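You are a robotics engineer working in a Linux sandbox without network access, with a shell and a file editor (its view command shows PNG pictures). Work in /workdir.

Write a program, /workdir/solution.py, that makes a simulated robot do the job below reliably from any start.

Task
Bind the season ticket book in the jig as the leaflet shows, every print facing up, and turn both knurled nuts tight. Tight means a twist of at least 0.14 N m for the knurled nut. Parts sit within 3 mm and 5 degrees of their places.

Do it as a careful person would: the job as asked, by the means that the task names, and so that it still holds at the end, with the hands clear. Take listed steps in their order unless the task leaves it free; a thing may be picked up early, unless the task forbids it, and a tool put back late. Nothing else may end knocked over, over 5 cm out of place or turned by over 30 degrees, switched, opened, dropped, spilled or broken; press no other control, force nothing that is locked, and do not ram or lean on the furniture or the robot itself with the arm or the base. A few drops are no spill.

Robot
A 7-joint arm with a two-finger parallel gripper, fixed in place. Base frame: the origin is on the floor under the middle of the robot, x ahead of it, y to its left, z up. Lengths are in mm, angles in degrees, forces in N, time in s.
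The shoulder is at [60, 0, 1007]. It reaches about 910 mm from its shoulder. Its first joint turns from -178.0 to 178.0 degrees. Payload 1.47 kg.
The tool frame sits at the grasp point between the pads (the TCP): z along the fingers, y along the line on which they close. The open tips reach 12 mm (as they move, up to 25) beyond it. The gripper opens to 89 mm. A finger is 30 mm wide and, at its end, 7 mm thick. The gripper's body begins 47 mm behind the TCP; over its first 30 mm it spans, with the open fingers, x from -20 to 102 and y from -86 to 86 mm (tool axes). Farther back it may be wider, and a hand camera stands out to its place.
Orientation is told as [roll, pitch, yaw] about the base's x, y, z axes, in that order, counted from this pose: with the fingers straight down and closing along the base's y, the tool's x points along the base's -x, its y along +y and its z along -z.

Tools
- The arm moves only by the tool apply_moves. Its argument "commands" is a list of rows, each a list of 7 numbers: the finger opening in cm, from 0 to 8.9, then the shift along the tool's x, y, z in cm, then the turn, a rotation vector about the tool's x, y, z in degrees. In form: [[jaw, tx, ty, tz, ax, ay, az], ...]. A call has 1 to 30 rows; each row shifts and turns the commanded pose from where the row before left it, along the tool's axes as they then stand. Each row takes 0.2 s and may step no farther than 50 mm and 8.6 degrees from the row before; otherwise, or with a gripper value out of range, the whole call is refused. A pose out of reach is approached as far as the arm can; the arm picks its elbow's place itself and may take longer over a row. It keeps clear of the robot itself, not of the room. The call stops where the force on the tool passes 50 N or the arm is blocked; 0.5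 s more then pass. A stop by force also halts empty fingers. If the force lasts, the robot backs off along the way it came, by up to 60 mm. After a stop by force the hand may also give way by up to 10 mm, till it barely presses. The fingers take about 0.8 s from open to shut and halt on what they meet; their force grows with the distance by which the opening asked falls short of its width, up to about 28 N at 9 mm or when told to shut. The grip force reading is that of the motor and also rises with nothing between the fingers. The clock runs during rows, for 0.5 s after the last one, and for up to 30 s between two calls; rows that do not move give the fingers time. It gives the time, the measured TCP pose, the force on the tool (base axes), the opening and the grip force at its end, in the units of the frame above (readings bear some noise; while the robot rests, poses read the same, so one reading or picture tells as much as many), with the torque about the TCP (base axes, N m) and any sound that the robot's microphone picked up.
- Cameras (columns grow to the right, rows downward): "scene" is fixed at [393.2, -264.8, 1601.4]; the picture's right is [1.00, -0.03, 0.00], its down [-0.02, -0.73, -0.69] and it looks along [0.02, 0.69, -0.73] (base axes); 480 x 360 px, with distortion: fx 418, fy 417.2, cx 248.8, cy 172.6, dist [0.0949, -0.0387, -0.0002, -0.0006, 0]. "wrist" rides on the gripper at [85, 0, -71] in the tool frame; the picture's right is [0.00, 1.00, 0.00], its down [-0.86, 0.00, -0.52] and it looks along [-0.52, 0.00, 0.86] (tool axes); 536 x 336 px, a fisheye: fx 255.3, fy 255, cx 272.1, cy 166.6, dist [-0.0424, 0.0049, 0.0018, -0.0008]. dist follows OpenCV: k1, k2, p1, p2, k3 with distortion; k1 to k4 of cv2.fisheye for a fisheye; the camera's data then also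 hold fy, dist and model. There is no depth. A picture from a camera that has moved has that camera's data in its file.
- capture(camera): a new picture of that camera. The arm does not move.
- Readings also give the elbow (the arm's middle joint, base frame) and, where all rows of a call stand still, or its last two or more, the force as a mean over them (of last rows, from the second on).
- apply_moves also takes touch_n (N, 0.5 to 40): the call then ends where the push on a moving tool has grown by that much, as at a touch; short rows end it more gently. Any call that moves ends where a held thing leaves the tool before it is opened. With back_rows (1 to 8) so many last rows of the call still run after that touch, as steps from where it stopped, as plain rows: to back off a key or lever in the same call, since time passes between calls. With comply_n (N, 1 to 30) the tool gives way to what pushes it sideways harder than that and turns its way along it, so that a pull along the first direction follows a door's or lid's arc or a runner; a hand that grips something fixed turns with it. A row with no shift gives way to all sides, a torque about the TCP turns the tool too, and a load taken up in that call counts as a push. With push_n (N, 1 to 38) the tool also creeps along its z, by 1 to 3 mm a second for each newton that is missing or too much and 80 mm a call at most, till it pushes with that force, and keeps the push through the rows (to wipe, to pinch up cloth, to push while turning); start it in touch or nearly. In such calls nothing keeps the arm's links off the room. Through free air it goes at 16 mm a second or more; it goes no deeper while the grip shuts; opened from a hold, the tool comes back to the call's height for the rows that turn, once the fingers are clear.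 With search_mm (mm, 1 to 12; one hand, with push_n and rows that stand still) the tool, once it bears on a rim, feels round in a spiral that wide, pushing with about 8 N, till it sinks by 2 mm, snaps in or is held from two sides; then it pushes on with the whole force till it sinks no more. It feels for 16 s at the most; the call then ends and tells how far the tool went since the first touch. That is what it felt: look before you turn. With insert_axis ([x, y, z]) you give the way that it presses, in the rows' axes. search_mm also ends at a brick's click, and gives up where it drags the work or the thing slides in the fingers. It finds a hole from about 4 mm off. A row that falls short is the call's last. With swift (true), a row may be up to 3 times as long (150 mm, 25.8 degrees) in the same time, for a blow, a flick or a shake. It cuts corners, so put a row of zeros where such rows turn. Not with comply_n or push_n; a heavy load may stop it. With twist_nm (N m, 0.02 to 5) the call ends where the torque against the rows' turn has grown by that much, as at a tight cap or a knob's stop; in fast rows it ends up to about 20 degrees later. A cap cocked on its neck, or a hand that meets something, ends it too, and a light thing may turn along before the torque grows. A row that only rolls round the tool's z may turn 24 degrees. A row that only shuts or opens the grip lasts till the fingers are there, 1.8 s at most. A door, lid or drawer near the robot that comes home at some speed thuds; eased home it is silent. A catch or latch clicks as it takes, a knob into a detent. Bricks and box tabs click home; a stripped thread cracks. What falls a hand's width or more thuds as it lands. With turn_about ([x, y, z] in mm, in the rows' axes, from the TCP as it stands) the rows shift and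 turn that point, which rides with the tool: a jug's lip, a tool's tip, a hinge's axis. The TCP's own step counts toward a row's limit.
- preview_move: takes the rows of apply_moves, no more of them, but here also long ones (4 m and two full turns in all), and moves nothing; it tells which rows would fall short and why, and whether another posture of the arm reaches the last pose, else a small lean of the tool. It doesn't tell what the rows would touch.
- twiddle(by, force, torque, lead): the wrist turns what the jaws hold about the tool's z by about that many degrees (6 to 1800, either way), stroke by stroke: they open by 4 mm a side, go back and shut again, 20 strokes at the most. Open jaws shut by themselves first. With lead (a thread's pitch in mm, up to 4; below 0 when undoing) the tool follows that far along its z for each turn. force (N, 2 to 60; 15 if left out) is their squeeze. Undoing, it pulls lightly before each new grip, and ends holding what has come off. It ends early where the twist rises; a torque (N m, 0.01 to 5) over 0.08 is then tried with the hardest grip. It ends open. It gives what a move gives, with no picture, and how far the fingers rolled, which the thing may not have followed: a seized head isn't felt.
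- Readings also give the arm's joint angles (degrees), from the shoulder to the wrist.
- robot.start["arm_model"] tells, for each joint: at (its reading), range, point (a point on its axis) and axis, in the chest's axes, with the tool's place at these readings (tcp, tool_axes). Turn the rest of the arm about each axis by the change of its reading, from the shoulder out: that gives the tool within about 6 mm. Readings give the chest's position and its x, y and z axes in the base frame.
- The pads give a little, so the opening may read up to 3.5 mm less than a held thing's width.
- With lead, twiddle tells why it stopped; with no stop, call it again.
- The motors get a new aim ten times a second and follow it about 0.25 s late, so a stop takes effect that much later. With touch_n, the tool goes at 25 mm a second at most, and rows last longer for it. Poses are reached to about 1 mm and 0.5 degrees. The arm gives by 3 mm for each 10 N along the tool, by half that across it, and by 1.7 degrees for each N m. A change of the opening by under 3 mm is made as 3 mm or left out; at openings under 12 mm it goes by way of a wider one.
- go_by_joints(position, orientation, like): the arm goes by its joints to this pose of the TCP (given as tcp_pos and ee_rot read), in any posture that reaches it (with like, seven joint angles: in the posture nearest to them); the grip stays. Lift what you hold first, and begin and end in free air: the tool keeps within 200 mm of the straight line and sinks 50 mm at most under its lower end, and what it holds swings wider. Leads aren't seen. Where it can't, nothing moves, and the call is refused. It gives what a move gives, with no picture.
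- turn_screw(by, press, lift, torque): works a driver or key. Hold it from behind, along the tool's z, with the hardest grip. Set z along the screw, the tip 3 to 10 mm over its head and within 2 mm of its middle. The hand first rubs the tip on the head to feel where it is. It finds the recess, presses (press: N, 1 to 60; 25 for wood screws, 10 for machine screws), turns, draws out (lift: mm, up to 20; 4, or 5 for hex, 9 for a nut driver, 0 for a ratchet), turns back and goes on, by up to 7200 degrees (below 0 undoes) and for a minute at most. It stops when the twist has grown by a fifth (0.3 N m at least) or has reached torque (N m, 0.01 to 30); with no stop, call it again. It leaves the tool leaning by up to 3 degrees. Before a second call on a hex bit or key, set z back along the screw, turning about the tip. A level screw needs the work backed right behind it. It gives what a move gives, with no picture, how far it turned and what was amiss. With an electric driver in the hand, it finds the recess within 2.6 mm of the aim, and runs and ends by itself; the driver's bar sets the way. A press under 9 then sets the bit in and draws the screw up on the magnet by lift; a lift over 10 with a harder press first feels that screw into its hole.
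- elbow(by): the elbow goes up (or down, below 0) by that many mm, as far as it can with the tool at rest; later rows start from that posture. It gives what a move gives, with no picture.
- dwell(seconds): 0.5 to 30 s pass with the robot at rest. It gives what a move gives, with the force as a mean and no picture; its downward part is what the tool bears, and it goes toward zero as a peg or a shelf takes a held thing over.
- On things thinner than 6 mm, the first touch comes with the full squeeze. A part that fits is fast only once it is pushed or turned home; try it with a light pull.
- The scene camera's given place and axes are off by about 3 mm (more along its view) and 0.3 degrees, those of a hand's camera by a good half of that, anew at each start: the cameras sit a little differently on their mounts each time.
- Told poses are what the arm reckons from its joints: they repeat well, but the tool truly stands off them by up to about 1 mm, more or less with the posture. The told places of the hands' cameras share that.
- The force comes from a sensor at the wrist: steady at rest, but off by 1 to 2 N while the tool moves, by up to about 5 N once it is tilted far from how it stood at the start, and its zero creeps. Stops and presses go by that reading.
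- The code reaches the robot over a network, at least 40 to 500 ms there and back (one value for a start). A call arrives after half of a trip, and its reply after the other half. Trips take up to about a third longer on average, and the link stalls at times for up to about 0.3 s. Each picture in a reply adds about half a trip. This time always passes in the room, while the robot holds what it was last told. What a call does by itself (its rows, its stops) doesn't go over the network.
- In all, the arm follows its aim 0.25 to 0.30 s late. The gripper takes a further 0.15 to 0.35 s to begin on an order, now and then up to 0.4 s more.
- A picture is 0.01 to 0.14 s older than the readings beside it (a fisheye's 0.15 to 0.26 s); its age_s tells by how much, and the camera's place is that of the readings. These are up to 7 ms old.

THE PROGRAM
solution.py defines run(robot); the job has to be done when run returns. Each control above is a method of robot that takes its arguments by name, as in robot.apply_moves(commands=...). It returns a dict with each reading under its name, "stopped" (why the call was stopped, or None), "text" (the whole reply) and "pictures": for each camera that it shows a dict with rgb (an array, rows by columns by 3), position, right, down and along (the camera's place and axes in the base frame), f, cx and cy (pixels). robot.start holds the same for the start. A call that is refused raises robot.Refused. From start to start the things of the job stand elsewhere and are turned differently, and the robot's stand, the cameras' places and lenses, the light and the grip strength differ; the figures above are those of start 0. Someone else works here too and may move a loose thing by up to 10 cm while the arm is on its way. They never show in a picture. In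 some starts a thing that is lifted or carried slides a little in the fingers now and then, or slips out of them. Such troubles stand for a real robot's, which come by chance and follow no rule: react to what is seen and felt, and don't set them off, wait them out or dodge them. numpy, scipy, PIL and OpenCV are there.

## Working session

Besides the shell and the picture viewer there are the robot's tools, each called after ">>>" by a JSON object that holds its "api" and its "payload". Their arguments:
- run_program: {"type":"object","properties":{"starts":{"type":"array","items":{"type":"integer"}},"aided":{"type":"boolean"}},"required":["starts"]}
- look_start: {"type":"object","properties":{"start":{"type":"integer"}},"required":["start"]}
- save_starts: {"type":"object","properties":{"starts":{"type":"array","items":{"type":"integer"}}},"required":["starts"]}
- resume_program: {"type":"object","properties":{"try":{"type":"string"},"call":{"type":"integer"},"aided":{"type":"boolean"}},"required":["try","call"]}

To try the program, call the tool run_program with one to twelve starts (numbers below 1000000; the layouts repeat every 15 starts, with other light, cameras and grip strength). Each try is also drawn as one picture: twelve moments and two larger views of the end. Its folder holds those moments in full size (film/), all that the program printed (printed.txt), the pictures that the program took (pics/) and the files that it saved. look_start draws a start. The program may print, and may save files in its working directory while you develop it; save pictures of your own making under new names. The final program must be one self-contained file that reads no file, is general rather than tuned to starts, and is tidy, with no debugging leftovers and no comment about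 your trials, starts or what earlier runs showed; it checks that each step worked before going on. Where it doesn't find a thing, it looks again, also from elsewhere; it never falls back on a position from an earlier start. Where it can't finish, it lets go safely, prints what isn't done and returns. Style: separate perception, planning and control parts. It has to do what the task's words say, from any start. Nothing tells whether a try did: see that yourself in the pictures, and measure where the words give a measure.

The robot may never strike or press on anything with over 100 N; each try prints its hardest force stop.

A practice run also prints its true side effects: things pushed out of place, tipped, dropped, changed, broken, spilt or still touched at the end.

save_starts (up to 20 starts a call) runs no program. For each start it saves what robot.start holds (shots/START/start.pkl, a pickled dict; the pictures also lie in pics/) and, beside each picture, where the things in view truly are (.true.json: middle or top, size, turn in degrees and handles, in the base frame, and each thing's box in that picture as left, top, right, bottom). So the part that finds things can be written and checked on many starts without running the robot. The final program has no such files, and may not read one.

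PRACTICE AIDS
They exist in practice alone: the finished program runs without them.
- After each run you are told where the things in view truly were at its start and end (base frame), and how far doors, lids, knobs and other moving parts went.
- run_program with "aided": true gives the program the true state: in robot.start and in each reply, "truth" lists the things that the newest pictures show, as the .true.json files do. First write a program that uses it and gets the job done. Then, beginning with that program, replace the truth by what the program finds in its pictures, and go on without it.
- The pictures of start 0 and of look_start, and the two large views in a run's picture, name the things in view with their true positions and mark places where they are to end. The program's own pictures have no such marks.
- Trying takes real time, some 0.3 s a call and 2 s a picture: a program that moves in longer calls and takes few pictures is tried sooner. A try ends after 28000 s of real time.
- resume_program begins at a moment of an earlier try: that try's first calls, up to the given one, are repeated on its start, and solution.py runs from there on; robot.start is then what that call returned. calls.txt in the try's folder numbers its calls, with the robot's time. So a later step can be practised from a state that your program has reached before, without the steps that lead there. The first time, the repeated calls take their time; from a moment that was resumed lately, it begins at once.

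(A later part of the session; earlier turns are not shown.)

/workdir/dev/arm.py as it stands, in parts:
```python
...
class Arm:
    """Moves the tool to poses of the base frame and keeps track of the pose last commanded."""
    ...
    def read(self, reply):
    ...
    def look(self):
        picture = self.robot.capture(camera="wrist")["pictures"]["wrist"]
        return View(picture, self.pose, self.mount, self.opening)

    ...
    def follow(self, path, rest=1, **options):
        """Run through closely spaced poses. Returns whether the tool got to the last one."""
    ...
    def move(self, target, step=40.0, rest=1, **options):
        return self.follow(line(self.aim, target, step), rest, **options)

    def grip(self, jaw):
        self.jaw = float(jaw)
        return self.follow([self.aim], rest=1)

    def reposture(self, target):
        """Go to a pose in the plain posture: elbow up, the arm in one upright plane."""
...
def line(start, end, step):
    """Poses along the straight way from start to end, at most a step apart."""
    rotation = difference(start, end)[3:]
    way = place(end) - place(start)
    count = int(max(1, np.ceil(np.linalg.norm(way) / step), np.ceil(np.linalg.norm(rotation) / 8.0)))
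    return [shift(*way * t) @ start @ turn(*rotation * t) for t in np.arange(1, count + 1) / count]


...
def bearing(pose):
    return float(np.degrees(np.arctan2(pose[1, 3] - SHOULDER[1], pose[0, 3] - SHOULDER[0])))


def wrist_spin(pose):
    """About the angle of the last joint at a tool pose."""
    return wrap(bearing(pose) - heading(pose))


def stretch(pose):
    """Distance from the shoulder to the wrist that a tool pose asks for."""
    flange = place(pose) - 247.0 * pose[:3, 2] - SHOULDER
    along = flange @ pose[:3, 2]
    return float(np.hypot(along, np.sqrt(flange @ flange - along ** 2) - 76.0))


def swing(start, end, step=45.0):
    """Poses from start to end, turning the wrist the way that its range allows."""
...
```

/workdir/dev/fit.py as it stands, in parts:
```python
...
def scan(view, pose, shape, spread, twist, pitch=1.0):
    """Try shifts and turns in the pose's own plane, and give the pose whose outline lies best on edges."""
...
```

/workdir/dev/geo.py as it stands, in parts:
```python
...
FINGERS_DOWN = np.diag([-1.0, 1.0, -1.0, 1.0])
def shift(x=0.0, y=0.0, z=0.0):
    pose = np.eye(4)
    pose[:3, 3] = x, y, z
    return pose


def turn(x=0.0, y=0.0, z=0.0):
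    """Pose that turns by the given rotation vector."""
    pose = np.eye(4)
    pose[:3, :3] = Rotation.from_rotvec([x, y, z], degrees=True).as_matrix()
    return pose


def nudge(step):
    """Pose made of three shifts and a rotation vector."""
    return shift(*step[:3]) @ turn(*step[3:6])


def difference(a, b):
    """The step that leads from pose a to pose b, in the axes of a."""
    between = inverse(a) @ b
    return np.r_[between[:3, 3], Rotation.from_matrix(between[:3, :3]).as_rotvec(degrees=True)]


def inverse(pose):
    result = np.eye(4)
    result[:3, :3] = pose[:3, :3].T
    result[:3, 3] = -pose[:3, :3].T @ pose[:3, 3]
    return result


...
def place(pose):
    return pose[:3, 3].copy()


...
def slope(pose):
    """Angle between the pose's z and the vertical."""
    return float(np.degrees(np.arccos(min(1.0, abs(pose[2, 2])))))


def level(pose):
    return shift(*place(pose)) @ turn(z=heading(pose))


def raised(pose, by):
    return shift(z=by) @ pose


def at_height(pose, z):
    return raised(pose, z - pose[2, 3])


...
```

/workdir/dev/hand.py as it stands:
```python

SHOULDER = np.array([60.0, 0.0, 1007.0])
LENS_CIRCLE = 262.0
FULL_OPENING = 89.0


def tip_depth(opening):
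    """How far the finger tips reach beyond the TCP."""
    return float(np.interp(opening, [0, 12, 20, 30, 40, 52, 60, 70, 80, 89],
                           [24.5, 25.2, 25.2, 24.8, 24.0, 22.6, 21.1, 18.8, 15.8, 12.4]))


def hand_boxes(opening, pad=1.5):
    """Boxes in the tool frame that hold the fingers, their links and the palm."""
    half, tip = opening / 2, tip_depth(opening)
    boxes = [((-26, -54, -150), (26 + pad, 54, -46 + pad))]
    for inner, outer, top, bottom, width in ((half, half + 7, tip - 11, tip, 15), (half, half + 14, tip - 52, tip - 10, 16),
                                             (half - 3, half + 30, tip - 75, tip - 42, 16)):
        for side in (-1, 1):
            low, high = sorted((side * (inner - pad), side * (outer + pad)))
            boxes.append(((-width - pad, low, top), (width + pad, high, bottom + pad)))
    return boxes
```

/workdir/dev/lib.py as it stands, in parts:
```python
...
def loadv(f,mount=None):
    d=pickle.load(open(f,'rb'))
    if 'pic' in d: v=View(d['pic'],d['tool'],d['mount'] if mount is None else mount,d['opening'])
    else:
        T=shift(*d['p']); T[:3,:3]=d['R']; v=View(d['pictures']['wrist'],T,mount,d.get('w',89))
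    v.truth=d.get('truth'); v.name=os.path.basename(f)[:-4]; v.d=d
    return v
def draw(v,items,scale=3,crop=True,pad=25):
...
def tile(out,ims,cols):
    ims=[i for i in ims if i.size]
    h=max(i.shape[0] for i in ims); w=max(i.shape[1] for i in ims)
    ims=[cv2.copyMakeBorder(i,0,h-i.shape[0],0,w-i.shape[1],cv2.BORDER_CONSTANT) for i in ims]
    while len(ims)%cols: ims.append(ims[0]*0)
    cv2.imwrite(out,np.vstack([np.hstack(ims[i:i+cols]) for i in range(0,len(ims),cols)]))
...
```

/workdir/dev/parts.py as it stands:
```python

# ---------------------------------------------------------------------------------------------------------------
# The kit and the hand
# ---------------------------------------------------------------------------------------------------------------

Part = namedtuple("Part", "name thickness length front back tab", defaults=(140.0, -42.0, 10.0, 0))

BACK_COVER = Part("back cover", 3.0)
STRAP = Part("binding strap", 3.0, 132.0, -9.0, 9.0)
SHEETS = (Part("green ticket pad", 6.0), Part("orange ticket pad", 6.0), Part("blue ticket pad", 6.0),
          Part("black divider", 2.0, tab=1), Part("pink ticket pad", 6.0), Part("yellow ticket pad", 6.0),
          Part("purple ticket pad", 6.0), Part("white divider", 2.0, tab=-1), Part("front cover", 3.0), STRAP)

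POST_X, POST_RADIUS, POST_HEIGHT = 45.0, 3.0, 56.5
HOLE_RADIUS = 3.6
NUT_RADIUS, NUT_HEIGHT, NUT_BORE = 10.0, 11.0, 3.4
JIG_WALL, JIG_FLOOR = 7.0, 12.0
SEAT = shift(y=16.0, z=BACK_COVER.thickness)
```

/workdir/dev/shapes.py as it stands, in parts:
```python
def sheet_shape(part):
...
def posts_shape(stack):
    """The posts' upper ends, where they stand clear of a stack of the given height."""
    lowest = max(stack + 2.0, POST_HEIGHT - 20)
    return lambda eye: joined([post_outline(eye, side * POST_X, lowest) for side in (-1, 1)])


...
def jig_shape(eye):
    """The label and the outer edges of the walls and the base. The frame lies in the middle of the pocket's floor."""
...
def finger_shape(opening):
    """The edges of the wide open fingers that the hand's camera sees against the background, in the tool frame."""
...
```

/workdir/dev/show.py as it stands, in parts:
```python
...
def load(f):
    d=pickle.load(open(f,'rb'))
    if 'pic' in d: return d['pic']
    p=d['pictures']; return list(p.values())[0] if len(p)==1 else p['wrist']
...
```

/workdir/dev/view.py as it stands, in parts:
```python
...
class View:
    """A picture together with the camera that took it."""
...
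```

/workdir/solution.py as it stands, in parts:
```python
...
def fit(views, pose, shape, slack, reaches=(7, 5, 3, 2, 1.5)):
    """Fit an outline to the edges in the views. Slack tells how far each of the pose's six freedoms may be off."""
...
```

View /workdir/v/a.png

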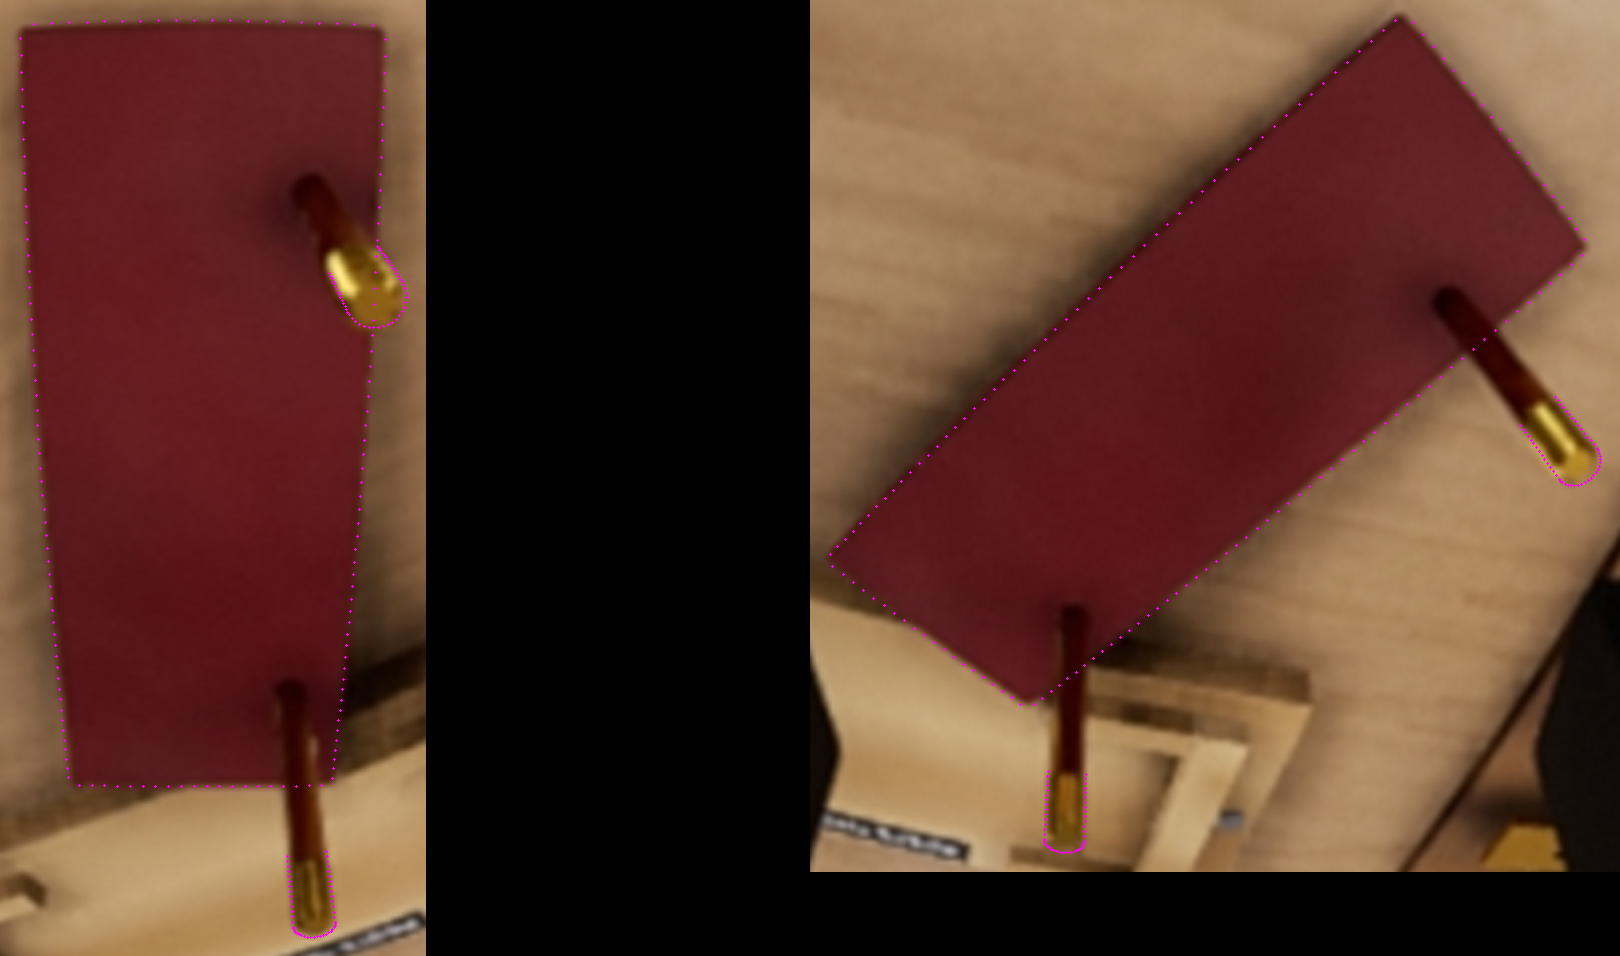

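```bash
cd /workdir; cat > dev/t7.py <<'EOF'
exec(open('/workdir/dev/lib.py').read())
M=np.load('v/M0.npy')
J=shift(392,540,752)@turn(z=-45)@shift(3.5,1,0)@turn(z=.7)
ims=[]
for i in (0,8):
    v=loadv(f'runs/011_start0/j{i}.pkl',M)
    P=scan(v,J,jig_shape,6,4); f=fit(v,P,jig_shape,[3,3,1,.2,.2,2],(3,2,1.5)); print(fit.last['res'])
    ims.append(draw(v,[(f.pose,jig_shape(None))],6,pad=5))
    print(difference(J,fit(v,P,jig_shape,[3,3,5,2,2,2],(3,2,1.5)).pose))
tile('v/a.png',ims,2)
EOF
python3 dev/t7.py
```

```text
[-0.02 -0.08 -0.07 -0.04  0.   -0.13 -0.3  -0.35 -0.28 -0.29 -0.38 -0.13  0.19 -0.17 -0.15 -0.19 -0.19 -0.09 -0.27  0.12 -0.04  0.14  0.27  0.36  0.41  0.57  0.49 -0.56
  0.21 -0.34 -1.49  0.1   1.11  0.2   0.39  0.26  0.41  0.14  0.39  0.1   0.14  0.18 -0.09 -0.13  0.62 -0.15 -0.02 -0.08 -0.21 -0.25  0.01  0.14  0.08  0.04 -0.22 -0.08
  0.11  0.35  1.04  0.08  0.3   1.66  0.28 -0.07 -0.06  0.07  0.22  0.13  0.25  0.23  0.23  0.66]
[-1.63  0.23  0.81 -0.79  0.31 -0.38]
[-0.08  0.1   0.03 -0.04  0.24 -0.27 -0.19 -0.18 -0.08 -0.05  0.02 -0.13 -0.16 -0.12 -0.15 -0.33 -0.3  -0.25  0.07 -0.2  -0.33  0.14  0.23 -0.11 -0.14  0.14  0.03  1.04
  1.64  1.83  1.18 -0.24 -0.11 -0.11  0.34  0.5   0.59  0.49  0.32  0.11  0.17  0.12  0.13  0.42  1.4   0.51  0.52  0.41 -0.   -0.1  -0.02  0.02 -0.14  0.08  0.08 -0.02
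  0.05  1.39  0.73 -0.08 -0.07 -0.06  0.09  0.33  0.28  0.38 -0.24 -0.15  0.01  0.14  0.05  0.67]
[ 2.02 -0.05  0.16 -0.13 -0.08 -0.39]
```

View /workdir/v/a.png

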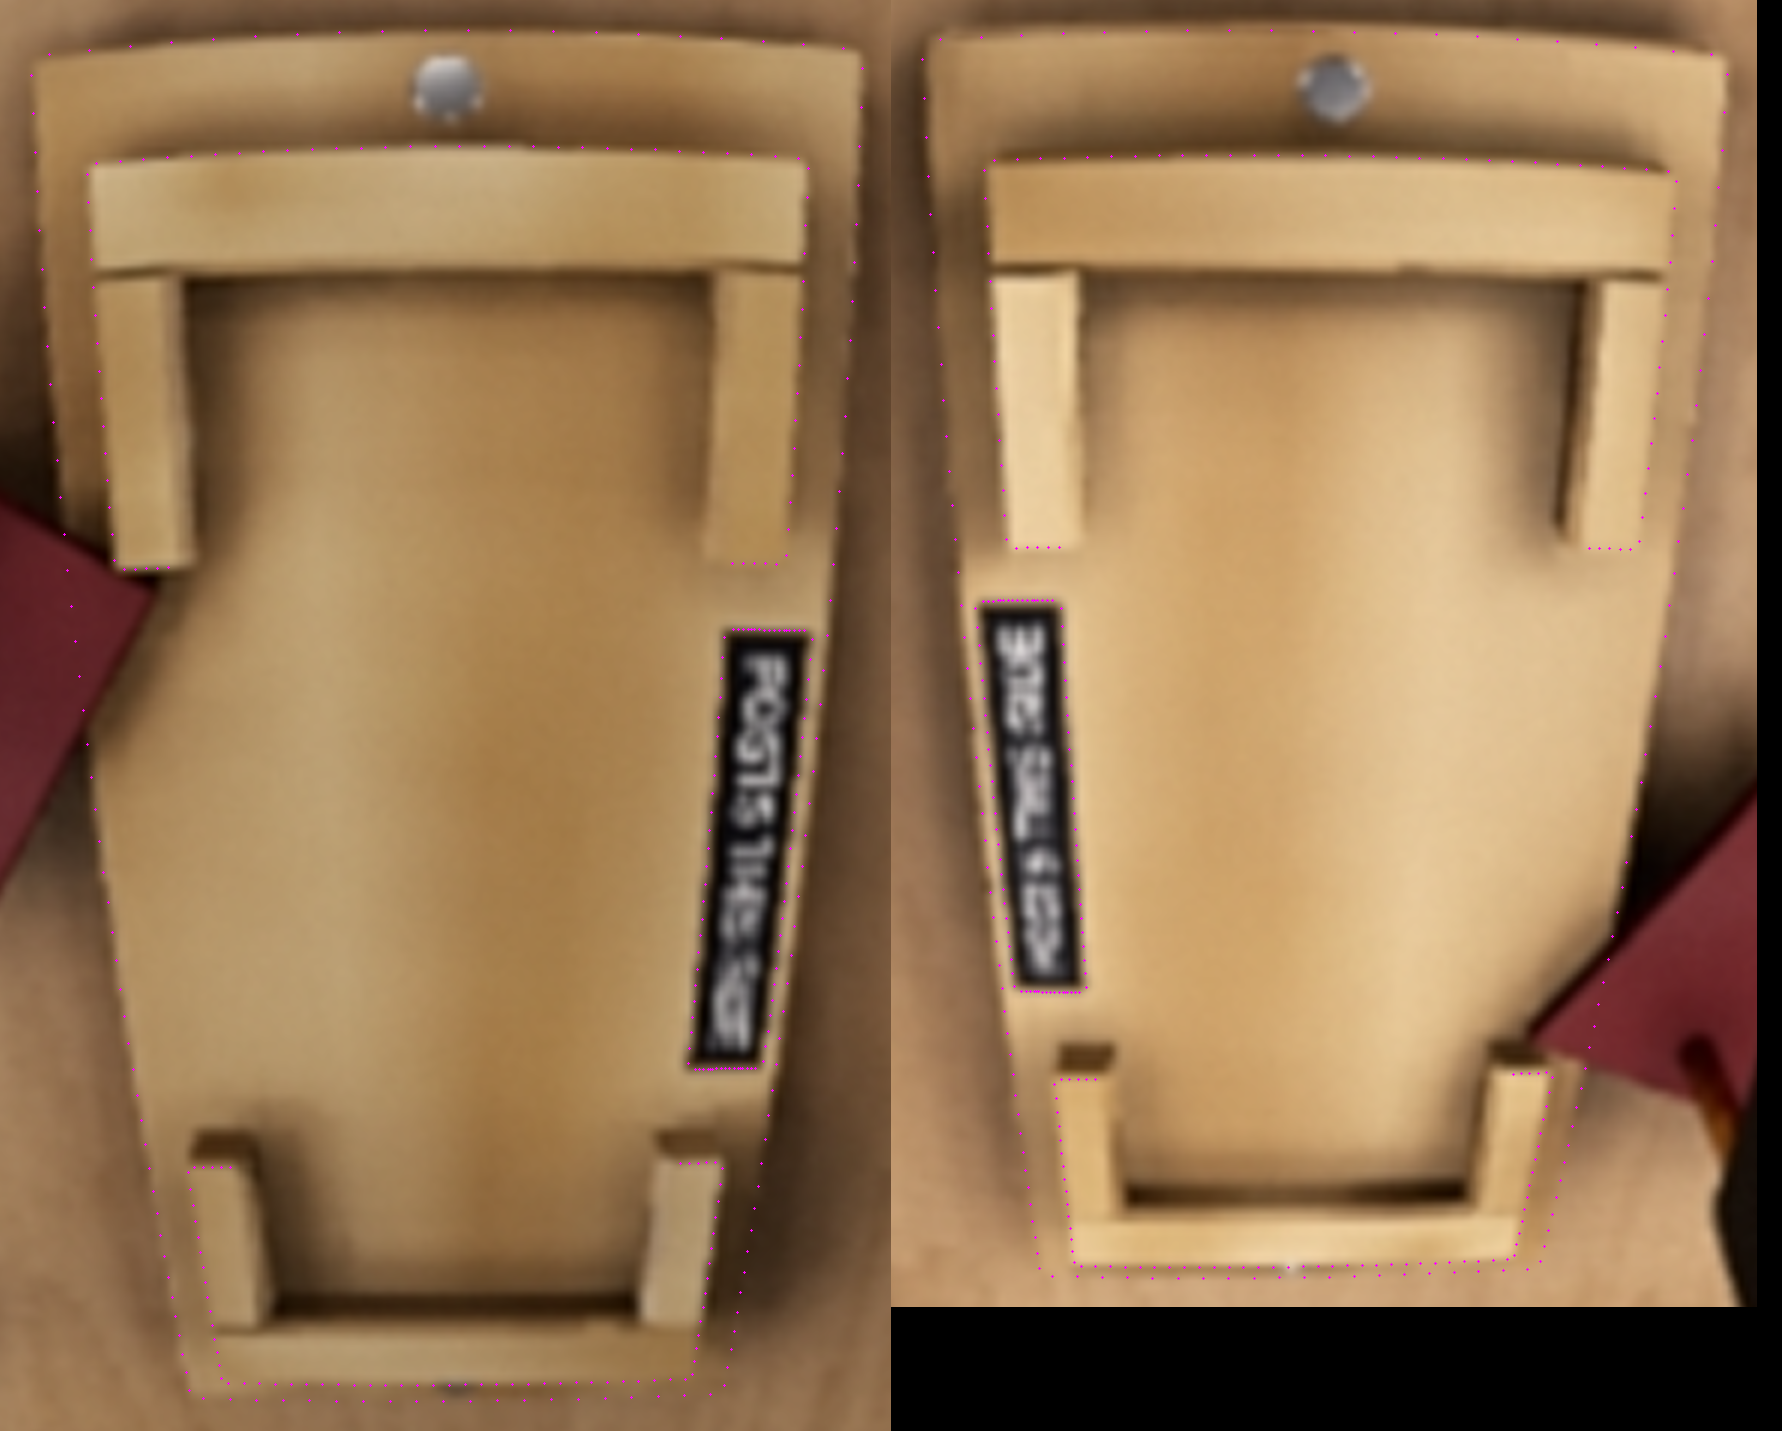

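```bash
cd /workdir; cat > dev/dbg.py <<'EOF'

import pickle
np.set_printoptions(precision=2,suppress=True,linewidth=170)
def say(a,tag=''):
    e=difference(a.aim,a.pose)
    print(tag,'p',np.round(place(a.pose),1),'err',np.round(e,2),'F',a.force,'M',a.moment,'w',a.opening,a.squeeze,'J',a.joints,(a.stopped or '')[:70],a.text.split('\n')[0])
def snap(a,name):
    rep=a.robot.capture(camera='wrist')
    d=dict(pic=rep['pictures']['wrist'],tool=a.pose,opening=a.opening,truth=rep.get('truth'),mount=a.mount)
    pickle.dump(d,open(name+'.pkl','wb'))
    a.truth=rep.get('truth')
    return View(d['pic'],a.pose,a.mount,a.opening)
def true_pose(t):
    s=t['size']; P=shift(*t['centre'])@turn(z=t['yaw'])
    if 'nut' in t['name']: return P@shift(z=5.5)
    if 'back' in t['name']: return P@shift(y=16,z=-26.5)
    if 'strap' in t['name']: return P@shift(z=1.5)
    return P@shift(y=s[1]/2-10,z=s[2]/2)
def calibrate(a):
    v=snap(a,'cal'); v.opening=None
    f=fit(v,a.pose,finger_shape(a.opening),[2,2,2,.01,.01,.01],(9,6,4,2,1.5))
    print('cal',difference(a.pose,f.pose)[:3],f.support)
    a.mount=inverse(f.pose)@v.pose
EOF
cat > dev/e7.py <<'EOF'
def run(robot):
    a=Arm(robot)
    J=shift(392,540,752)@turn(z=-45)@shift(3.5,1,0)@turn(z=.4)
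    b=bearing(J)
    home=shift(*SHOULDER)@turn(z=b)@shift(x=380,z=0)@turn(z=90)@turn(x=180)
    a.reposture(home); say(a,'home')
    P=shift(532,367,761)@turn(z=-42)@shift(y=16)
    for T,shape,name in ((P,sheet_shape(SHEETS[0]),'pad'),(J,jig_shape,'jig')):
        def G(x,y,z): return T@shift(x,y,z)@turn(z=180)@turn(x=180)
        a.follow(swing(a.aim,G(0,0,130)))
        if name=='pad': calibrate(a)
        def see(tag,n=1):
            for i in range(n):
                v=a.look(); f=fit(v,scan(v,T,shape,3,1),shape,[3,3,3,1,1,2],(3,2,1.5))
                print(name,tag,difference(T,f.pose),'err',difference(a.aim,a.pose)[:3],'%.2f'%f.support)
        for d in ((0,0,40),(60,0,0),(-60,0,0),(0,50,0),(0,-50,0)):
            a.move(G(d[0],d[1],80+d[2])); a.move(G(0,0,80),rest=2); see(d,2 if d[0] else 1)
        for x in (-30,0,30,60,90,60,30,0,-30): a.move(G(x,0,80),rest=2); see(x)
        a.move(G(0,0,130))
EOF
cd dev; cat geo.py parts.py hand.py view.py fit.py shapes.py arm.py dbg.py e7.py > ../solution.py
```

```text
(no output)
```

>>> {"api": "run_program", "payload": {"starts": [0], "aided": true}}

```text
start 0: the program ran to its end; ended at 61 s after 76 calls; force stops 0; side effects: none; picture: runs/012_start0/film.png
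truly, at the start (base frame, mm): back cover middle [284.0, 500.0, 776.0], turned 13.0 degrees; green ticket pad middle [532.0, 367.0, 758.0], turned -42.0 degrees; orange ticket pad middle [-9.0, 687.0, 758.0], turned -45.0 degrees; blue ticket pad middle [717.0, 319.0, 758.0], turned -42.0 degrees; black divider middle [599.0, 186.0, 756.0], turned -42.0 degrees; pink ticket pad middle [115.0, 810.0, 758.0], turned -45.0 degrees; yellow ticket pad middle [474.0, 302.0, 758.0], turned -42.0 degrees; purple ticket pad middle [111.0, 567.0, 758.0], turned -45.0 degrees; white divider middle [51.0, 746.0, 756.0], turned -45.0 degrees; front cover middle [659.0, 254.0, 756.0], turned -42.0 degrees; binding strap middle [235.0, 689.0, 756.0], turned -45.0 degrees; knurled nut middle [355.0, 349.0, 745.0], turned 116.0 degrees; knurled nut middle [394.0, 397.0, 745.0], turned -77.0 degrees; ribbed board middle [113.0, 688.0, 747.0], turned -45.0 degrees
truly, at the end (base frame, mm): back cover middle [284.0, 500.0, 776.0], turned 13.0 degrees; green ticket pad middle [532.0, 367.0, 758.0], turned -42.0 degrees; blue ticket pad middle [717.0, 319.0, 758.0], turned -42.0 degrees; black divider middle [599.0, 186.0, 756.0], turned -42.0 degrees; yellow ticket pad middle [474.0, 302.0, 758.0], turned -42.0 degrees; purple ticket pad middle [111.0, 567.0, 758.0], turned -45.0 degrees; front cover middle [659.0, 254.0, 756.0], turned -42.0 degrees; binding strap middle [235.0, 689.0, 756.0], turned -45.0 degrees; knurled nut middle [355.0, 349.0, 745.0], turned 116.0 degrees; knurled nut middle [394.0, 397.0, 745.0], turned -77.0 degrees; box leaflet middle [715.0, 538.0, 873.0], turned 135.0 degrees; ribbed board middle [596.0, 310.0, 747.0], turned -42.0 degrees; ribbed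 board middle [113.0, 688.0, 747.0], turned -45.0 degrees; ticket book leaflet middle [322.0, 898.0, 873.0], turned -52.0 degrees; teal box right back ear middle [693.0, 780.0, 741.0], turned to 0.0 degrees (shut 90.0, open 0.0); teal box right side middle [622.0, 851.0, 741.0], turned to 0.0 degrees (shut 90.0, open 0.0)
truly, parts that move: teal box right side turns from 90 (shut) to 0 (open) degrees: 0 at the start, 0 to 0 on the way, 0 at the end; teal box right back ear turns from 90 (shut) to 0 (open) degrees: 0 at the start, 0 to 0 on the way, 0 at the end

cal [-0.56 -1.36 -0.18] 1.0
pad (0, 0, 40) [-0.53  0.56 -0.12 -0.07 -0.13  0.52] err [-0.18 -0.36  0.3 ] 1.00
pad (60, 0, 0) [-0.63  0.37  0.12  0.56  0.02  0.48] err [ 0.44 -0.12  0.3 ] 1.00
pad (60, 0, 0) [-0.85  0.33  0.07  0.22 -0.01  0.47] err [ 0.44 -0.12  0.3 ] 1.00
pad (-60, 0, 0) [-1.21  0.44  0.26  0.45  0.15  0.52] err [ 0.16 -0.13  0.3 ] 1.00
pad (-60, 0, 0) [-1.05  0.4  -0.07  0.28 -0.04  0.55] err [ 0.16 -0.13  0.3 ] 1.00
pad (0, 50, 0) [-0.8   0.43  0.03  0.23  0.12  0.49] err [-0.12 -0.29  0.  ] 1.00
pad (0, -50, 0) [-1.05  0.44  0.08  0.26  0.09  0.53] err [ 0.03 -0.28  0.  ] 1.00
pad -30 [-0.73  0.44  0.44  0.78 -0.1   0.48] err [ 0.32 -0.11  0.2 ] 1.00
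pad 0 [-1.17  0.55 -0.29  0.32  0.11  0.55] err [ 0.09 -0.21  0.5 ] 1.00
pad 30 [-1.55  0.28 -0.07  0.31  0.25  0.56] err [ 0.07 -0.22 -0.2 ] 1.00
pad 60 [-1.23  0.23  0.19  0.48  0.01  0.52] err [-0.04  0.11  0.3 ] 1.00
pad 90 [-1.22  0.01 -0.45 -0.46  0.32  0.46] err [ 0.17 -0.24 -0.2 ] 1.00
pad 60 [-0.44 -0.17  0.11  0.35  0.28  0.42] err [-0.15 -0.46 -0.3 ] 1.00
pad 30 [-0.21  0.16 -0.17  0.22  0.02  0.47] err [ 0.35 -0.06  0.3 ] 1.00
pad 0 [-0.43  0.51  0.3   0.15 -0.08  0.46] err [0.08 0.08 0.  ] 1.00
pad -30 [-0.55  0.51 -0.08  0.71 -0.04  0.49] err [ 0.25 -0.04 -0.2 ] 1.00
jig (0, 0, 40) [-0.56  0.46  1.41 -0.57  0.39 -0.16] err [ 0.04 -0.08  0.3 ] 0.94
jig (60, 0, 0) [-0.23  0.56  0.96 -0.05  0.31 -0.11] err [0.53 0.28 0.4 ] 0.94
jig (60, 0, 0) [-0.23  0.5   0.95 -0.04  0.26 -0.11] err [0.53 0.28 0.4 ] 0.96
jig (-60, 0, 0) [ 0.23  0.55  0.89 -0.01  0.28 -0.1 ] err [0.03 0.34 0.2 ] 0.94
jig (-60, 0, 0) [ 0.    0.11  0.88 -0.39  0.29 -0.15] err [0.03 0.34 0.2 ] 0.94
jig (0, 50, 0) [-0.15  0.06  0.87 -0.72  0.23 -0.2 ] err [-0.24 -0.51  0.6 ] 0.89
jig (0, -50, 0) [-0.45  0.17  0.75 -0.17  0.35 -0.14] err [ 0.39 -0.29  0.6 ] 0.96
jig -30 [ 0.02  0.5   1.02 -0.7   0.19 -0.16] err [-0.26 -0.16  0.2 ] 0.86
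jig 0 [-0.92  0.16  0.66  0.34  0.35 -0.01] err [-0.04  0.27  0.2 ] 0.89
jig 30 [-0.49  0.05  0.87 -1.43  0.51 -0.05] err [-0.16 -0.22 -0.1 ] 0.83
jig 60 [-1.13 -0.03  0.71 -0.95  0.08 -0.16] err [ 0.43 -0.28  0.2 ] 0.92
jig 90 [-0.82 -0.08  0.94 -0.83  0.04 -0.22] err [ 0.09 -0.28  0.3 ] 1.00
jig 60 [ 0.58  0.22  0.62 -1.57 -0.2  -0.34] err [-0.07  0.21 -0.1 ] 0.88
jig 30 [ 1.41  0.23  0.86 -0.59  0.17 -0.17] err [-0.3  -0.08 -0.2 ] 0.86
jig 0 [ 0.47  0.51  1.2   0.07  0.23 -0.2 ] err [ 0.04 -0.08  0.5 ] 0.92
jig -30 [ 0.42  0.54  1.2  -0.84  0.18 -0.21] err [-0.13  0.27  0.6 ] 0.90
```

```bash
cd /workdir; cat $(ls -d runs/* | tail -1)/printed.txt | cut -c1-160
```

```text
home p [ 260.2  323.5 1007.2] err [ 1.07  0.44 -0.2   0.1  -0.   -0.21] F [ 0.   0.2 -0.6] M [-0.03  0.    0.  ] w 88.8 0.0 J [ 66.  -18.6  -6.8 129.   -2.3  69
cal [-0.56 -1.36 -0.18] 1.0
pad (0, 0, 40) [-0.53  0.56 -0.12 -0.07 -0.13  0.52] err [-0.18 -0.36  0.3 ] 1.00
pad (60, 0, 0) [-0.63  0.37  0.12  0.56  0.02  0.48] err [ 0.44 -0.12  0.3 ] 1.00
pad (60, 0, 0) [-0.85  0.33  0.07  0.22 -0.01  0.47] err [ 0.44 -0.12  0.3 ] 1.00
pad (-60, 0, 0) [-1.21  0.44  0.26  0.45  0.15  0.52] err [ 0.16 -0.13  0.3 ] 1.00
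pad (-60, 0, 0) [-1.05  0.4  -0.07  0.28 -0.04  0.55] err [ 0.16 -0.13  0.3 ] 1.00
pad (0, 50, 0) [-0.8   0.43  0.03  0.23  0.12  0.49] err [-0.12 -0.29  0.  ] 1.00
pad (0, -50, 0) [-1.05  0.44  0.08  0.26  0.09  0.53] err [ 0.03 -0.28  0.  ] 1.00
pad -30 [-0.73  0.44  0.44  0.78 -0.1   0.48] err [ 0.32 -0.11  0.2 ] 1.00
pad 0 [-1.17  0.55 -0.29  0.32  0.11  0.55] err [ 0.09 -0.21  0.5 ] 1.00
pad 30 [-1.55  0.28 -0.07  0.31  0.25  0.56] err [ 0.07 -0.22 -0.2 ] 1.00
pad 60 [-1.23  0.23  0.19  0.48  0.01  0.52] err [-0.04  0.11  0.3 ] 1.00
pad 90 [-1.22  0.01 -0.45 -0.46  0.32  0.46] err [ 0.17 -0.24 -0.2 ] 1.00
pad 60 [-0.44 -0.17  0.11  0.35  0.28  0.42] err [-0.15 -0.46 -0.3 ] 1.00
pad 30 [-0.21  0.16 -0.17  0.22  0.02  0.47] err [ 0.35 -0.06  0.3 ] 1.00
pad 0 [-0.43  0.51  0.3   0.15 -0.08  0.46] err [0.08 0.08 0.  ] 1.00
pad -30 [-0.55  0.51 -0.08  0.71 -0.04  0.49] err [ 0.25 -0.04 -0.2 ] 1.00
jig (0, 0, 40) [-0.56  0.46  1.41 -0.57  0.39 -0.16] err [ 0.04 -0.08  0.3 ] 0.94
jig (60, 0, 0) [-0.23  0.56  0.96 -0.05  0.31 -0.11] err [0.53 0.28 0.4 ] 0.94
jig (60, 0, 0) [-0.23  0.5   0.95 -0.04  0.26 -0.11] err [0.53 0.28 0.4 ] 0.96
jig (-60, 0, 0) [ 0.23  0.55  0.89 -0.01  0.28 -0.1 ] err [0.03 0.34 0.2 ] 0.94
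jig (-60, 0, 0) [ 0.    0.11  0.88 -0.39  0.29 -0.15] err [0.03 0.34 0.2 ] 0.94
jig (0, 50, 0) [-0.15  0.06  0.87 -0.72  0.23 -0.2 ] err [-0.24 -0.51  0.6 ] 0.89
jig (0, -50, 0) [-0.45  0.17  0.75 -0.17  0.35 -0.14] err [ 0.39 -0.29  0.6 ] 0.96
jig -30 [ 0.02  0.5   1.02 -0.7   0.19 -0.16] err [-0.26 -0.16  0.2 ] 0.86
jig 0 [-0.92  0.16  0.66  0.34  0.35 -0.01] err [-0.04  0.27  0.2 ] 0.89
jig 30 [-0.49  0.05  0.87 -1.43  0.51 -0.05] err [-0.16 -0.22 -0.1 ] 0.83
jig 60 [-1.13 -0.03  0.71 -0.95  0.08 -0.16] err [ 0.43 -0.28  0.2 ] 0.92
jig 90 [-0.82 -0.08  0.94 -0.83  0.04 -0.22] err [ 0.09 -0.28  0.3 ] 1.00
jig 60 [ 0.58  0.22  0.62 -1.57 -0.2  -0.34] err [-0.07  0.21 -0.1 ] 0.88
jig 30 [ 1.41  0.23  0.86 -0.59  0.17 -0.17] err [-0.3  -0.08 -0.2 ] 0.86
jig 0 [ 0.47  0.51  1.2   0.07  0.23 -0.2 ] err [ 0.04 -0.08  0.5 ] 0.92
jig -30 [ 0.42  0.54  1.2  -0.84  0.18 -0.21] err [-0.13  0.27  0.6 ] 0.90
```

```bash
cd /workdir; cat > dev/e8.py <<'EOF'
def tool_in(part,side,offset,lean,overhang=2.0):
    width=part.back-part.front
    return (shift(y=(part.front+part.back)/2,z=-part.thickness-overhang+ 7.5*np.sin(np.radians(lean)))@turn(z=side)@FINGERS_DOWN@shift(x=-offset)@turn(y=lean)@shift(z=-tip_depth(width-2)))
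class Job:
    def __init__(s,robot):
        s.a=Arm(robot); s.n=0
        s.T={t['name']:t for t in robot.start['truth']}
        s.nuts=[t for t in robot.start['truth'] if 'nut' in t['name']]
    def look(s,name):
        s.n+=1; return snap(s.a,f'{s.n:03d}_{name}')
    def travel(s,G,z=880,rest=2):
        a=s.a
        A=at_height(a.aim,max(z,a.aim[2,3])); B=at_height(G,max(z,G[2,3]))
        a.follow(line(a.aim,A,45)+swing(A,B)+line(B,G,30),rest=rest)
    def settle(s,G,tol=0.25,n=3):
        a=s.a; a.move(G,step=15)
        for i in range(n):
            e=difference(a.pose,G)
            if np.hypot(e[0],e[1])<tol and abs(e[5])<0.2: break
            a.move(a.aim@nudge(e*0.9))
        print('   settle',i,difference(a.pose,G))
    def cover(s):
        a=s.a; P=true_pose(s.T['back cover'])@turn(y=-5)
        def G(P): return P@shift(x=45,z=POST_HEIGHT)@FINGERS_DOWN
        a.jaw=40
        s.travel(raised(G(P),50)); v=s.look('cover')
        f=fit(v,scan(v,P,cover_shape,6,4),cover_shape,[3,3,3,5,5,3],(8,6,4,3,2,1.5)); P=f.pose; print('cover',f.support,slope(P))
        a.move(G(P)@shift(z=-35)); a.move(G(P),step=6,touch_n=3); say(a,'at post'); a.grip(0); say(a,'grip')
        H=inverse(a.pose)@P
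        a.move(raised(a.aim,40),step=15,rest=2); v=s.look('cover_held')
        f=fit(v,a.pose@H,cover_shape,[3,3,3,3,3,3],(8,6,4,3,2,1.5)); print('held',difference(a.pose@H,f.pose),f.support); H=inverse(a.pose)@f.pose
        seat=s.J@SEAT
        s.travel(raised(seat@inverse(H),14),z=870); v=s.look('cover_over')
        f=fit(v,a.pose@H,cover_shape,[1,1,1,1,1,1],(3,2,1.5)); print('held',difference(a.pose@H,f.pose),f.support); H=inverse(a.pose)@f.pose
        s.settle(raised(seat@inverse(H),10))
        a.move(raised(a.aim,-13),step=1.5,touch_n=3); say(a,'down'); print('cover is at',difference(seat,a.pose@H))
        a.grip(30); a.move(raised(a.aim,50),rest=2); v=s.look('cover_in')
        f=fit(v,seat,cover_shape,[2,2,2,2,2,2],(5,3,2,1.5)); print('seated',difference(seat,f.pose),f.support)
        s.posts=seat
    def see_posts(s,v,stack):
        sh=posts_shape(stack)
        f=fit(v,scan(v,s.J@SEAT,sh,2.5,1,.5),sh,[1,1,.5,.01,.01,1],(2,1.5,1.25)); print('   posts',difference(s.J@SEAT,f.pose),round(f.support,2),round(fit.last['bias'],2))
        return f.pose
    def sheet(s,part,stack):
        a=s.a; P=true_pose(s.T[part.name]); shape=sheet_shape(part); width=part.back-part.front
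        best=None
        for off,lean in ((0,0),(0,4),(0,8),(49,8),(49,15),(49,22),(49,30)):
            for side in (180,0):
                g=tool_in(part,side,off,lean)
                if best is None and max(stretch(P@g),stretch(raised(P@g,60)))<642 and abs(wrist_spin(P@g))<155: best=g; print(part.name,side,off,lean)
        g=best; a.jaw=width+12
        s.travel(raised(P@g,45)); v=s.look(part.name.split()[0])
        f=fit(v,scan(v,P,shape,5,3),shape,[3,3,3,1,1,3]); print('   seen',difference(P,f.pose),f.support); P=level(f.pose)
        a.move(raised(P@g,15)); a.move(P@g,step=4,touch_n=3); 
        if a.stopped: say(a,'   !!')
        a.grip(0); print('   grip',a.opening,a.squeeze,a.force)
        H=inverse(a.pose)@P
        a.move(raised(a.aim,30),step=15,rest=2); v=s.look('held')
        f=fit(v,a.pose@H,shape,[2,2,2,2,2,2]); print('   held',difference(a.pose@H,f.pose),round(f.support,2)); H=inverse(a.pose)@f.pose
        top=POST_HEIGHT+part.thickness
        s.travel(s.posts@shift(y=85,z=top+12)@inverse(H),z=860); v=s.look('beside')
        f=fit(v,a.pose@H,shape,[1,1,1,1,1,1],(3,2,1.5)); print('   held',difference(a.pose@H,f.pose),round(f.support,2)); H=inverse(a.pose)@f.pose
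        s.posts=s.see_posts(v,stack)
        a.move(s.posts@shift(z=top+12)@inverse(H),step=25)
        for k,(dx,dy) in enumerate([(0,0),(1,0),(-1,0),(0,1),(0,-1)]):
            s.settle(s.posts@shift(dx,dy,top+3)@inverse(H))
            if k==0: s.look('over')
            ok=a.move(raised(a.aim,-9),step=1.2,touch_n=2); print('   try',k,ok,difference(s.posts@shift(z=top),a.pose@H),a.force)
            if ok: break
        else: raise RuntimeError('no')
        ok=a.move(raised(a.aim,stack-POST_HEIGHT+6-1),step=4,touch_n=4); print('   down',ok,difference(s.posts@shift(z=stack+part.thickness),a.pose@H),a.force,a.opening)
        a.grip(width+10)
        a.move(s.posts@shift(z=top+12)@inverse(H),step=20,rest=2); v=s.look('placed')
        want=s.posts@shift(z=stack+part.thickness)
        f=fit(v,want,shape,[2,2,5,3,3,2],(6,4,3,2,1.5)); print('   placed',difference(want,f.pose),round(f.support,2))
        s.see_posts(v,stack+part.thickness)
def run(robot):
    j=Job(robot); a=j.a
    J=shift(392,540,752)@turn(z=-45)@shift(3.5,1,0)@turn(z=.4)
    home=shift(*SHOULDER)@turn(z=bearing(J))@shift(x=380,z=0)@turn(z=90)@turn(x=180)
    a.reposture(home)
    j.travel(J@shift(20,0,80)@FINGERS_DOWN); calibrate(a)
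    v=j.look('jig'); j.J=fit(v,scan(v,J,jig_shape,4,2),jig_shape,[3,3,2,.01,.01,2],(3,2,1.5)).pose; print('jig',difference(J,j.J))
    j.cover()
    stack=0
    for part in SHEETS:
        j.sheet(part,stack); stack+=part.thickness
    j.travel(raised(a.aim,60))
EOF
cat > dev/b.sh <<'EOF'
cd /workdir/dev; cat geo.py parts.py hand.py view.py fit.py shapes.py arm.py dbg.py $1 > ../solution.py
EOF
sh dev/b.sh e8.py
```

```text
(no output)
```

>>> {"api": "run_program", "payload": {"starts": [0], "aided": true}}

```text
start 0: the program ran to its end; ended at 306 s after 214 calls; force stops 0; side effects: none; picture: runs/013_start0/film.png
truly, at the start (base frame, mm): back cover middle [284.0, 500.0, 776.0], turned 13.0 degrees; green ticket pad middle [532.0, 367.0, 758.0], turned -42.0 degrees; orange ticket pad middle [-9.0, 687.0, 758.0], turned -45.0 degrees; blue ticket pad middle [717.0, 319.0, 758.0], turned -42.0 degrees; black divider middle [599.0, 186.0, 756.0], turned -42.0 degrees; pink ticket pad middle [115.0, 810.0, 758.0], turned -45.0 degrees; yellow ticket pad middle [474.0, 302.0, 758.0], turned -42.0 degrees; purple ticket pad middle [111.0, 567.0, 758.0], turned -45.0 degrees; white divider middle [51.0, 746.0, 756.0], turned -45.0 degrees; front cover middle [659.0, 254.0, 756.0], turned -42.0 degrees; binding strap middle [235.0, 689.0, 756.0], turned -45.0 degrees; knurled nut middle [355.0, 349.0, 745.0], turned 116.0 degrees; knurled nut middle [394.0, 397.0, 745.0], turned -77.0 degrees; ribbed board middle [113.0, 688.0, 747.0], turned -45.0 degrees
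truly, at the end (base frame, mm): back cover middle [296.0, 501.0, 777.0], turned 13.0 degrees; green ticket pad middle [387.0, 528.0, 760.0], turned -43.0 degrees; orange ticket pad middle [159.0, 654.0, 758.0], turned -50.0 degrees; blue ticket pad middle [707.0, 328.0, 758.0], turned -40.0 degrees; black divider middle [393.0, 538.0, 763.0], turned -44.0 degrees; pink ticket pad middle [394.0, 537.0, 767.0], turned -44.0 degrees; yellow ticket pad middle [473.0, 300.0, 758.0], turned -42.0 degrees; purple ticket pad middle [105.0, 561.0, 758.0], turned -46.0 degrees; white divider middle [51.0, 746.0, 756.0], turned -45.0 degrees; front cover middle [659.0, 254.0, 756.0], turned -42.0 degrees; binding strap middle [235.0, 689.0, 756.0], turned -45.0 degrees; knurled nut middle [355.0, 349.0, 745.0], turned 116.0 degrees; knurled nut middle [394.0, 397.0, 745.0], turned -77.0 degrees; ribbed board middle [596.0, 310.0, 747.0], turned -42.0 degrees; box leaflet middle [715.0, 538.0, 873.0], turned 135.0 degrees; ribbed board middle [113.0, 688.0, 747.0], turned -45.0 degrees
truly, parts that move: teal box right back ear turns from 90 (shut) to 0 (open) degrees: 0 at the start, 0 to 0 on the way, 0 at the end; teal box right side turns from 90 (shut) to 0 (open) degrees: 0 at the start, 0 to 0 on the way, 0 at the end; teal box right front ear turns from 90 (shut) to 0 (open) degrees: -0 at the start, -0 to -0 on the way, -0 at the end
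 -0.12  0.11 -0.24] [-0.2  0.6  0.1]
   down True [-1.17  0.22 -1.01 -0.12  0.11 -0.24] [-0.7  0.2  0.4] 0.0
   placed [ -6.17   0.63 -11.46  -9.63   2.13  -0.32] 0.58
   posts [-2.6   1.1  -0.01  0.   -0.    1.48] 0.44 0.27
purple ticket pad 180 0 0
   seen [-1.22 -0.13  1.01  0.73  0.11 -0.25] 0.9743589743589743
   grip 0.0 21.4 [-0.1  0.1  0.3]
   held [ 0.14 -0.39 -0.08  0.4   0.33  0.6 ] 0.22
   held [-0.   -0.17 -0.58 -0.12  0.1   0.74] 0.09
   posts [ 1.49 -1.43 -0.   -0.   -0.    0.06] 0.08 0.0
   settle 2 [ 0.51  0.12  0.01 -0.17 -0.17 -0.12]
   try 0 True [-0.13  0.33 -5.45  0.17 -0.17 -0.12] [-0.6  0.4  0.5]
   down True [-0.06  0.12 -0.95  0.17 -0.17 -0.12] [-0.5 -0.3  0.6] 0.0
   placed [-0.28  0.77  0.15 -1.02 -0.64  1.1 ] 0.52
   posts [-0.29 -2.02 -0.    0.   -0.   -1.02] 0.2 -0.42
white divider 0 49 8
   seen [-1.9   0.16  3.15 -0.31  0.69 -0.16] 1.0
   grip 0.0 20.4 [-1.1  0.2  1.1]
   held [-2.42 -0.79  4.   -3.89 -1.76 -0.1 ] 0.41
   held [-0.29 -0.45 -0.8  -0.24  1.09 -2.23] 0.2
   posts [-1.28  1.33 -0.1   0.    0.    0.31] 1.0 -0.59
   settle 2 [-0.07 -0.28  0.3  -0.06 -0.01 -0.02]
   try 0 True [-0.11 -0.11 -5.81 -0.06  0.01 -0.01] [-0.8 -0.4  0.4]
   down True [ 0.4   0.66 -0.91 -0.06  0.01 -0.01] [-1.  -0.4  0.4] 0.0
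   placed [-2.37  1.42 -5.63  3.57  6.22  2.24] 0.53
   posts [ 2.  -2.5  0.  -0.   0.  -1. ] 0.0 0.0
front cover 180 0 0
   seen [-0.43  2.91  1.39  1.37 -0.28 -1.31] 0.65
   grip 0.0 22.2 [-0.3  0.2  0.1]
   held [-1.27  0.3   0.53  0.2  -0.28 -0.14] 0.26
   held [-0.   -0.22 -2.69 -0.48  2.46  1.1 ] 0.17
   posts [ 1.3   2.06 -0.16 -0.    0.    0.05] 0.3 -0.0
   settle 2 [-0.86  0.35 -0.26 -0.11  0.48 -0.15]
   try 0 True [ 0.51  0.27 -5.82  0.12  0.48 -0.14] [-0.3 -0.1  0. ]
   down True [ 0.72  0.62 -0.52  0.12  0.48 -0.14] [-0.2  0.3 -0.2] 0.0
   placed [-2.07  0.47 -6.68 -0.32  2.39  1.31] 0.66
   posts [ 0.22 -2.97 -0.01  0.   -0.   -1.37] 0.25 -0.02
binding strap 180 0 0
   seen [-1.22  0.72  1.05  0.02 -0.03 -0.26] 1.0
   grip 0.0 22.3 [-0.4  0.2  0.1]
   held [-1.18  1.35  0.99 -0.32 -0.84  0.95] 0.15
   held [-0.   -0.38 -0.12 -0.01  0.13 -0.4 ] 0.1
   posts [ 1.38 -2.52 -0.01 -0.   -0.   -0.52] 0.5 -0.25
   settle 2 [ 0.03 -0.62  0.45 -0.07 -0.21 -0.06]
   try 0 True [-0.1   0.03 -6.18 -0.03 -0.21 -0.06] [-0.4  0.1  0.2]
   down True [-0.31 -0.04 -0.48 -0.03 -0.21 -0.06] [-0.3  0.   0.1] 0.0
   placed [ -1.88   2.21  -9.32 -27.58  -1.08   2.59] 0.4
   posts [ 3.51 -2.29 -0.29  0.    0.   -1.21] 0.75 -0.4
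```

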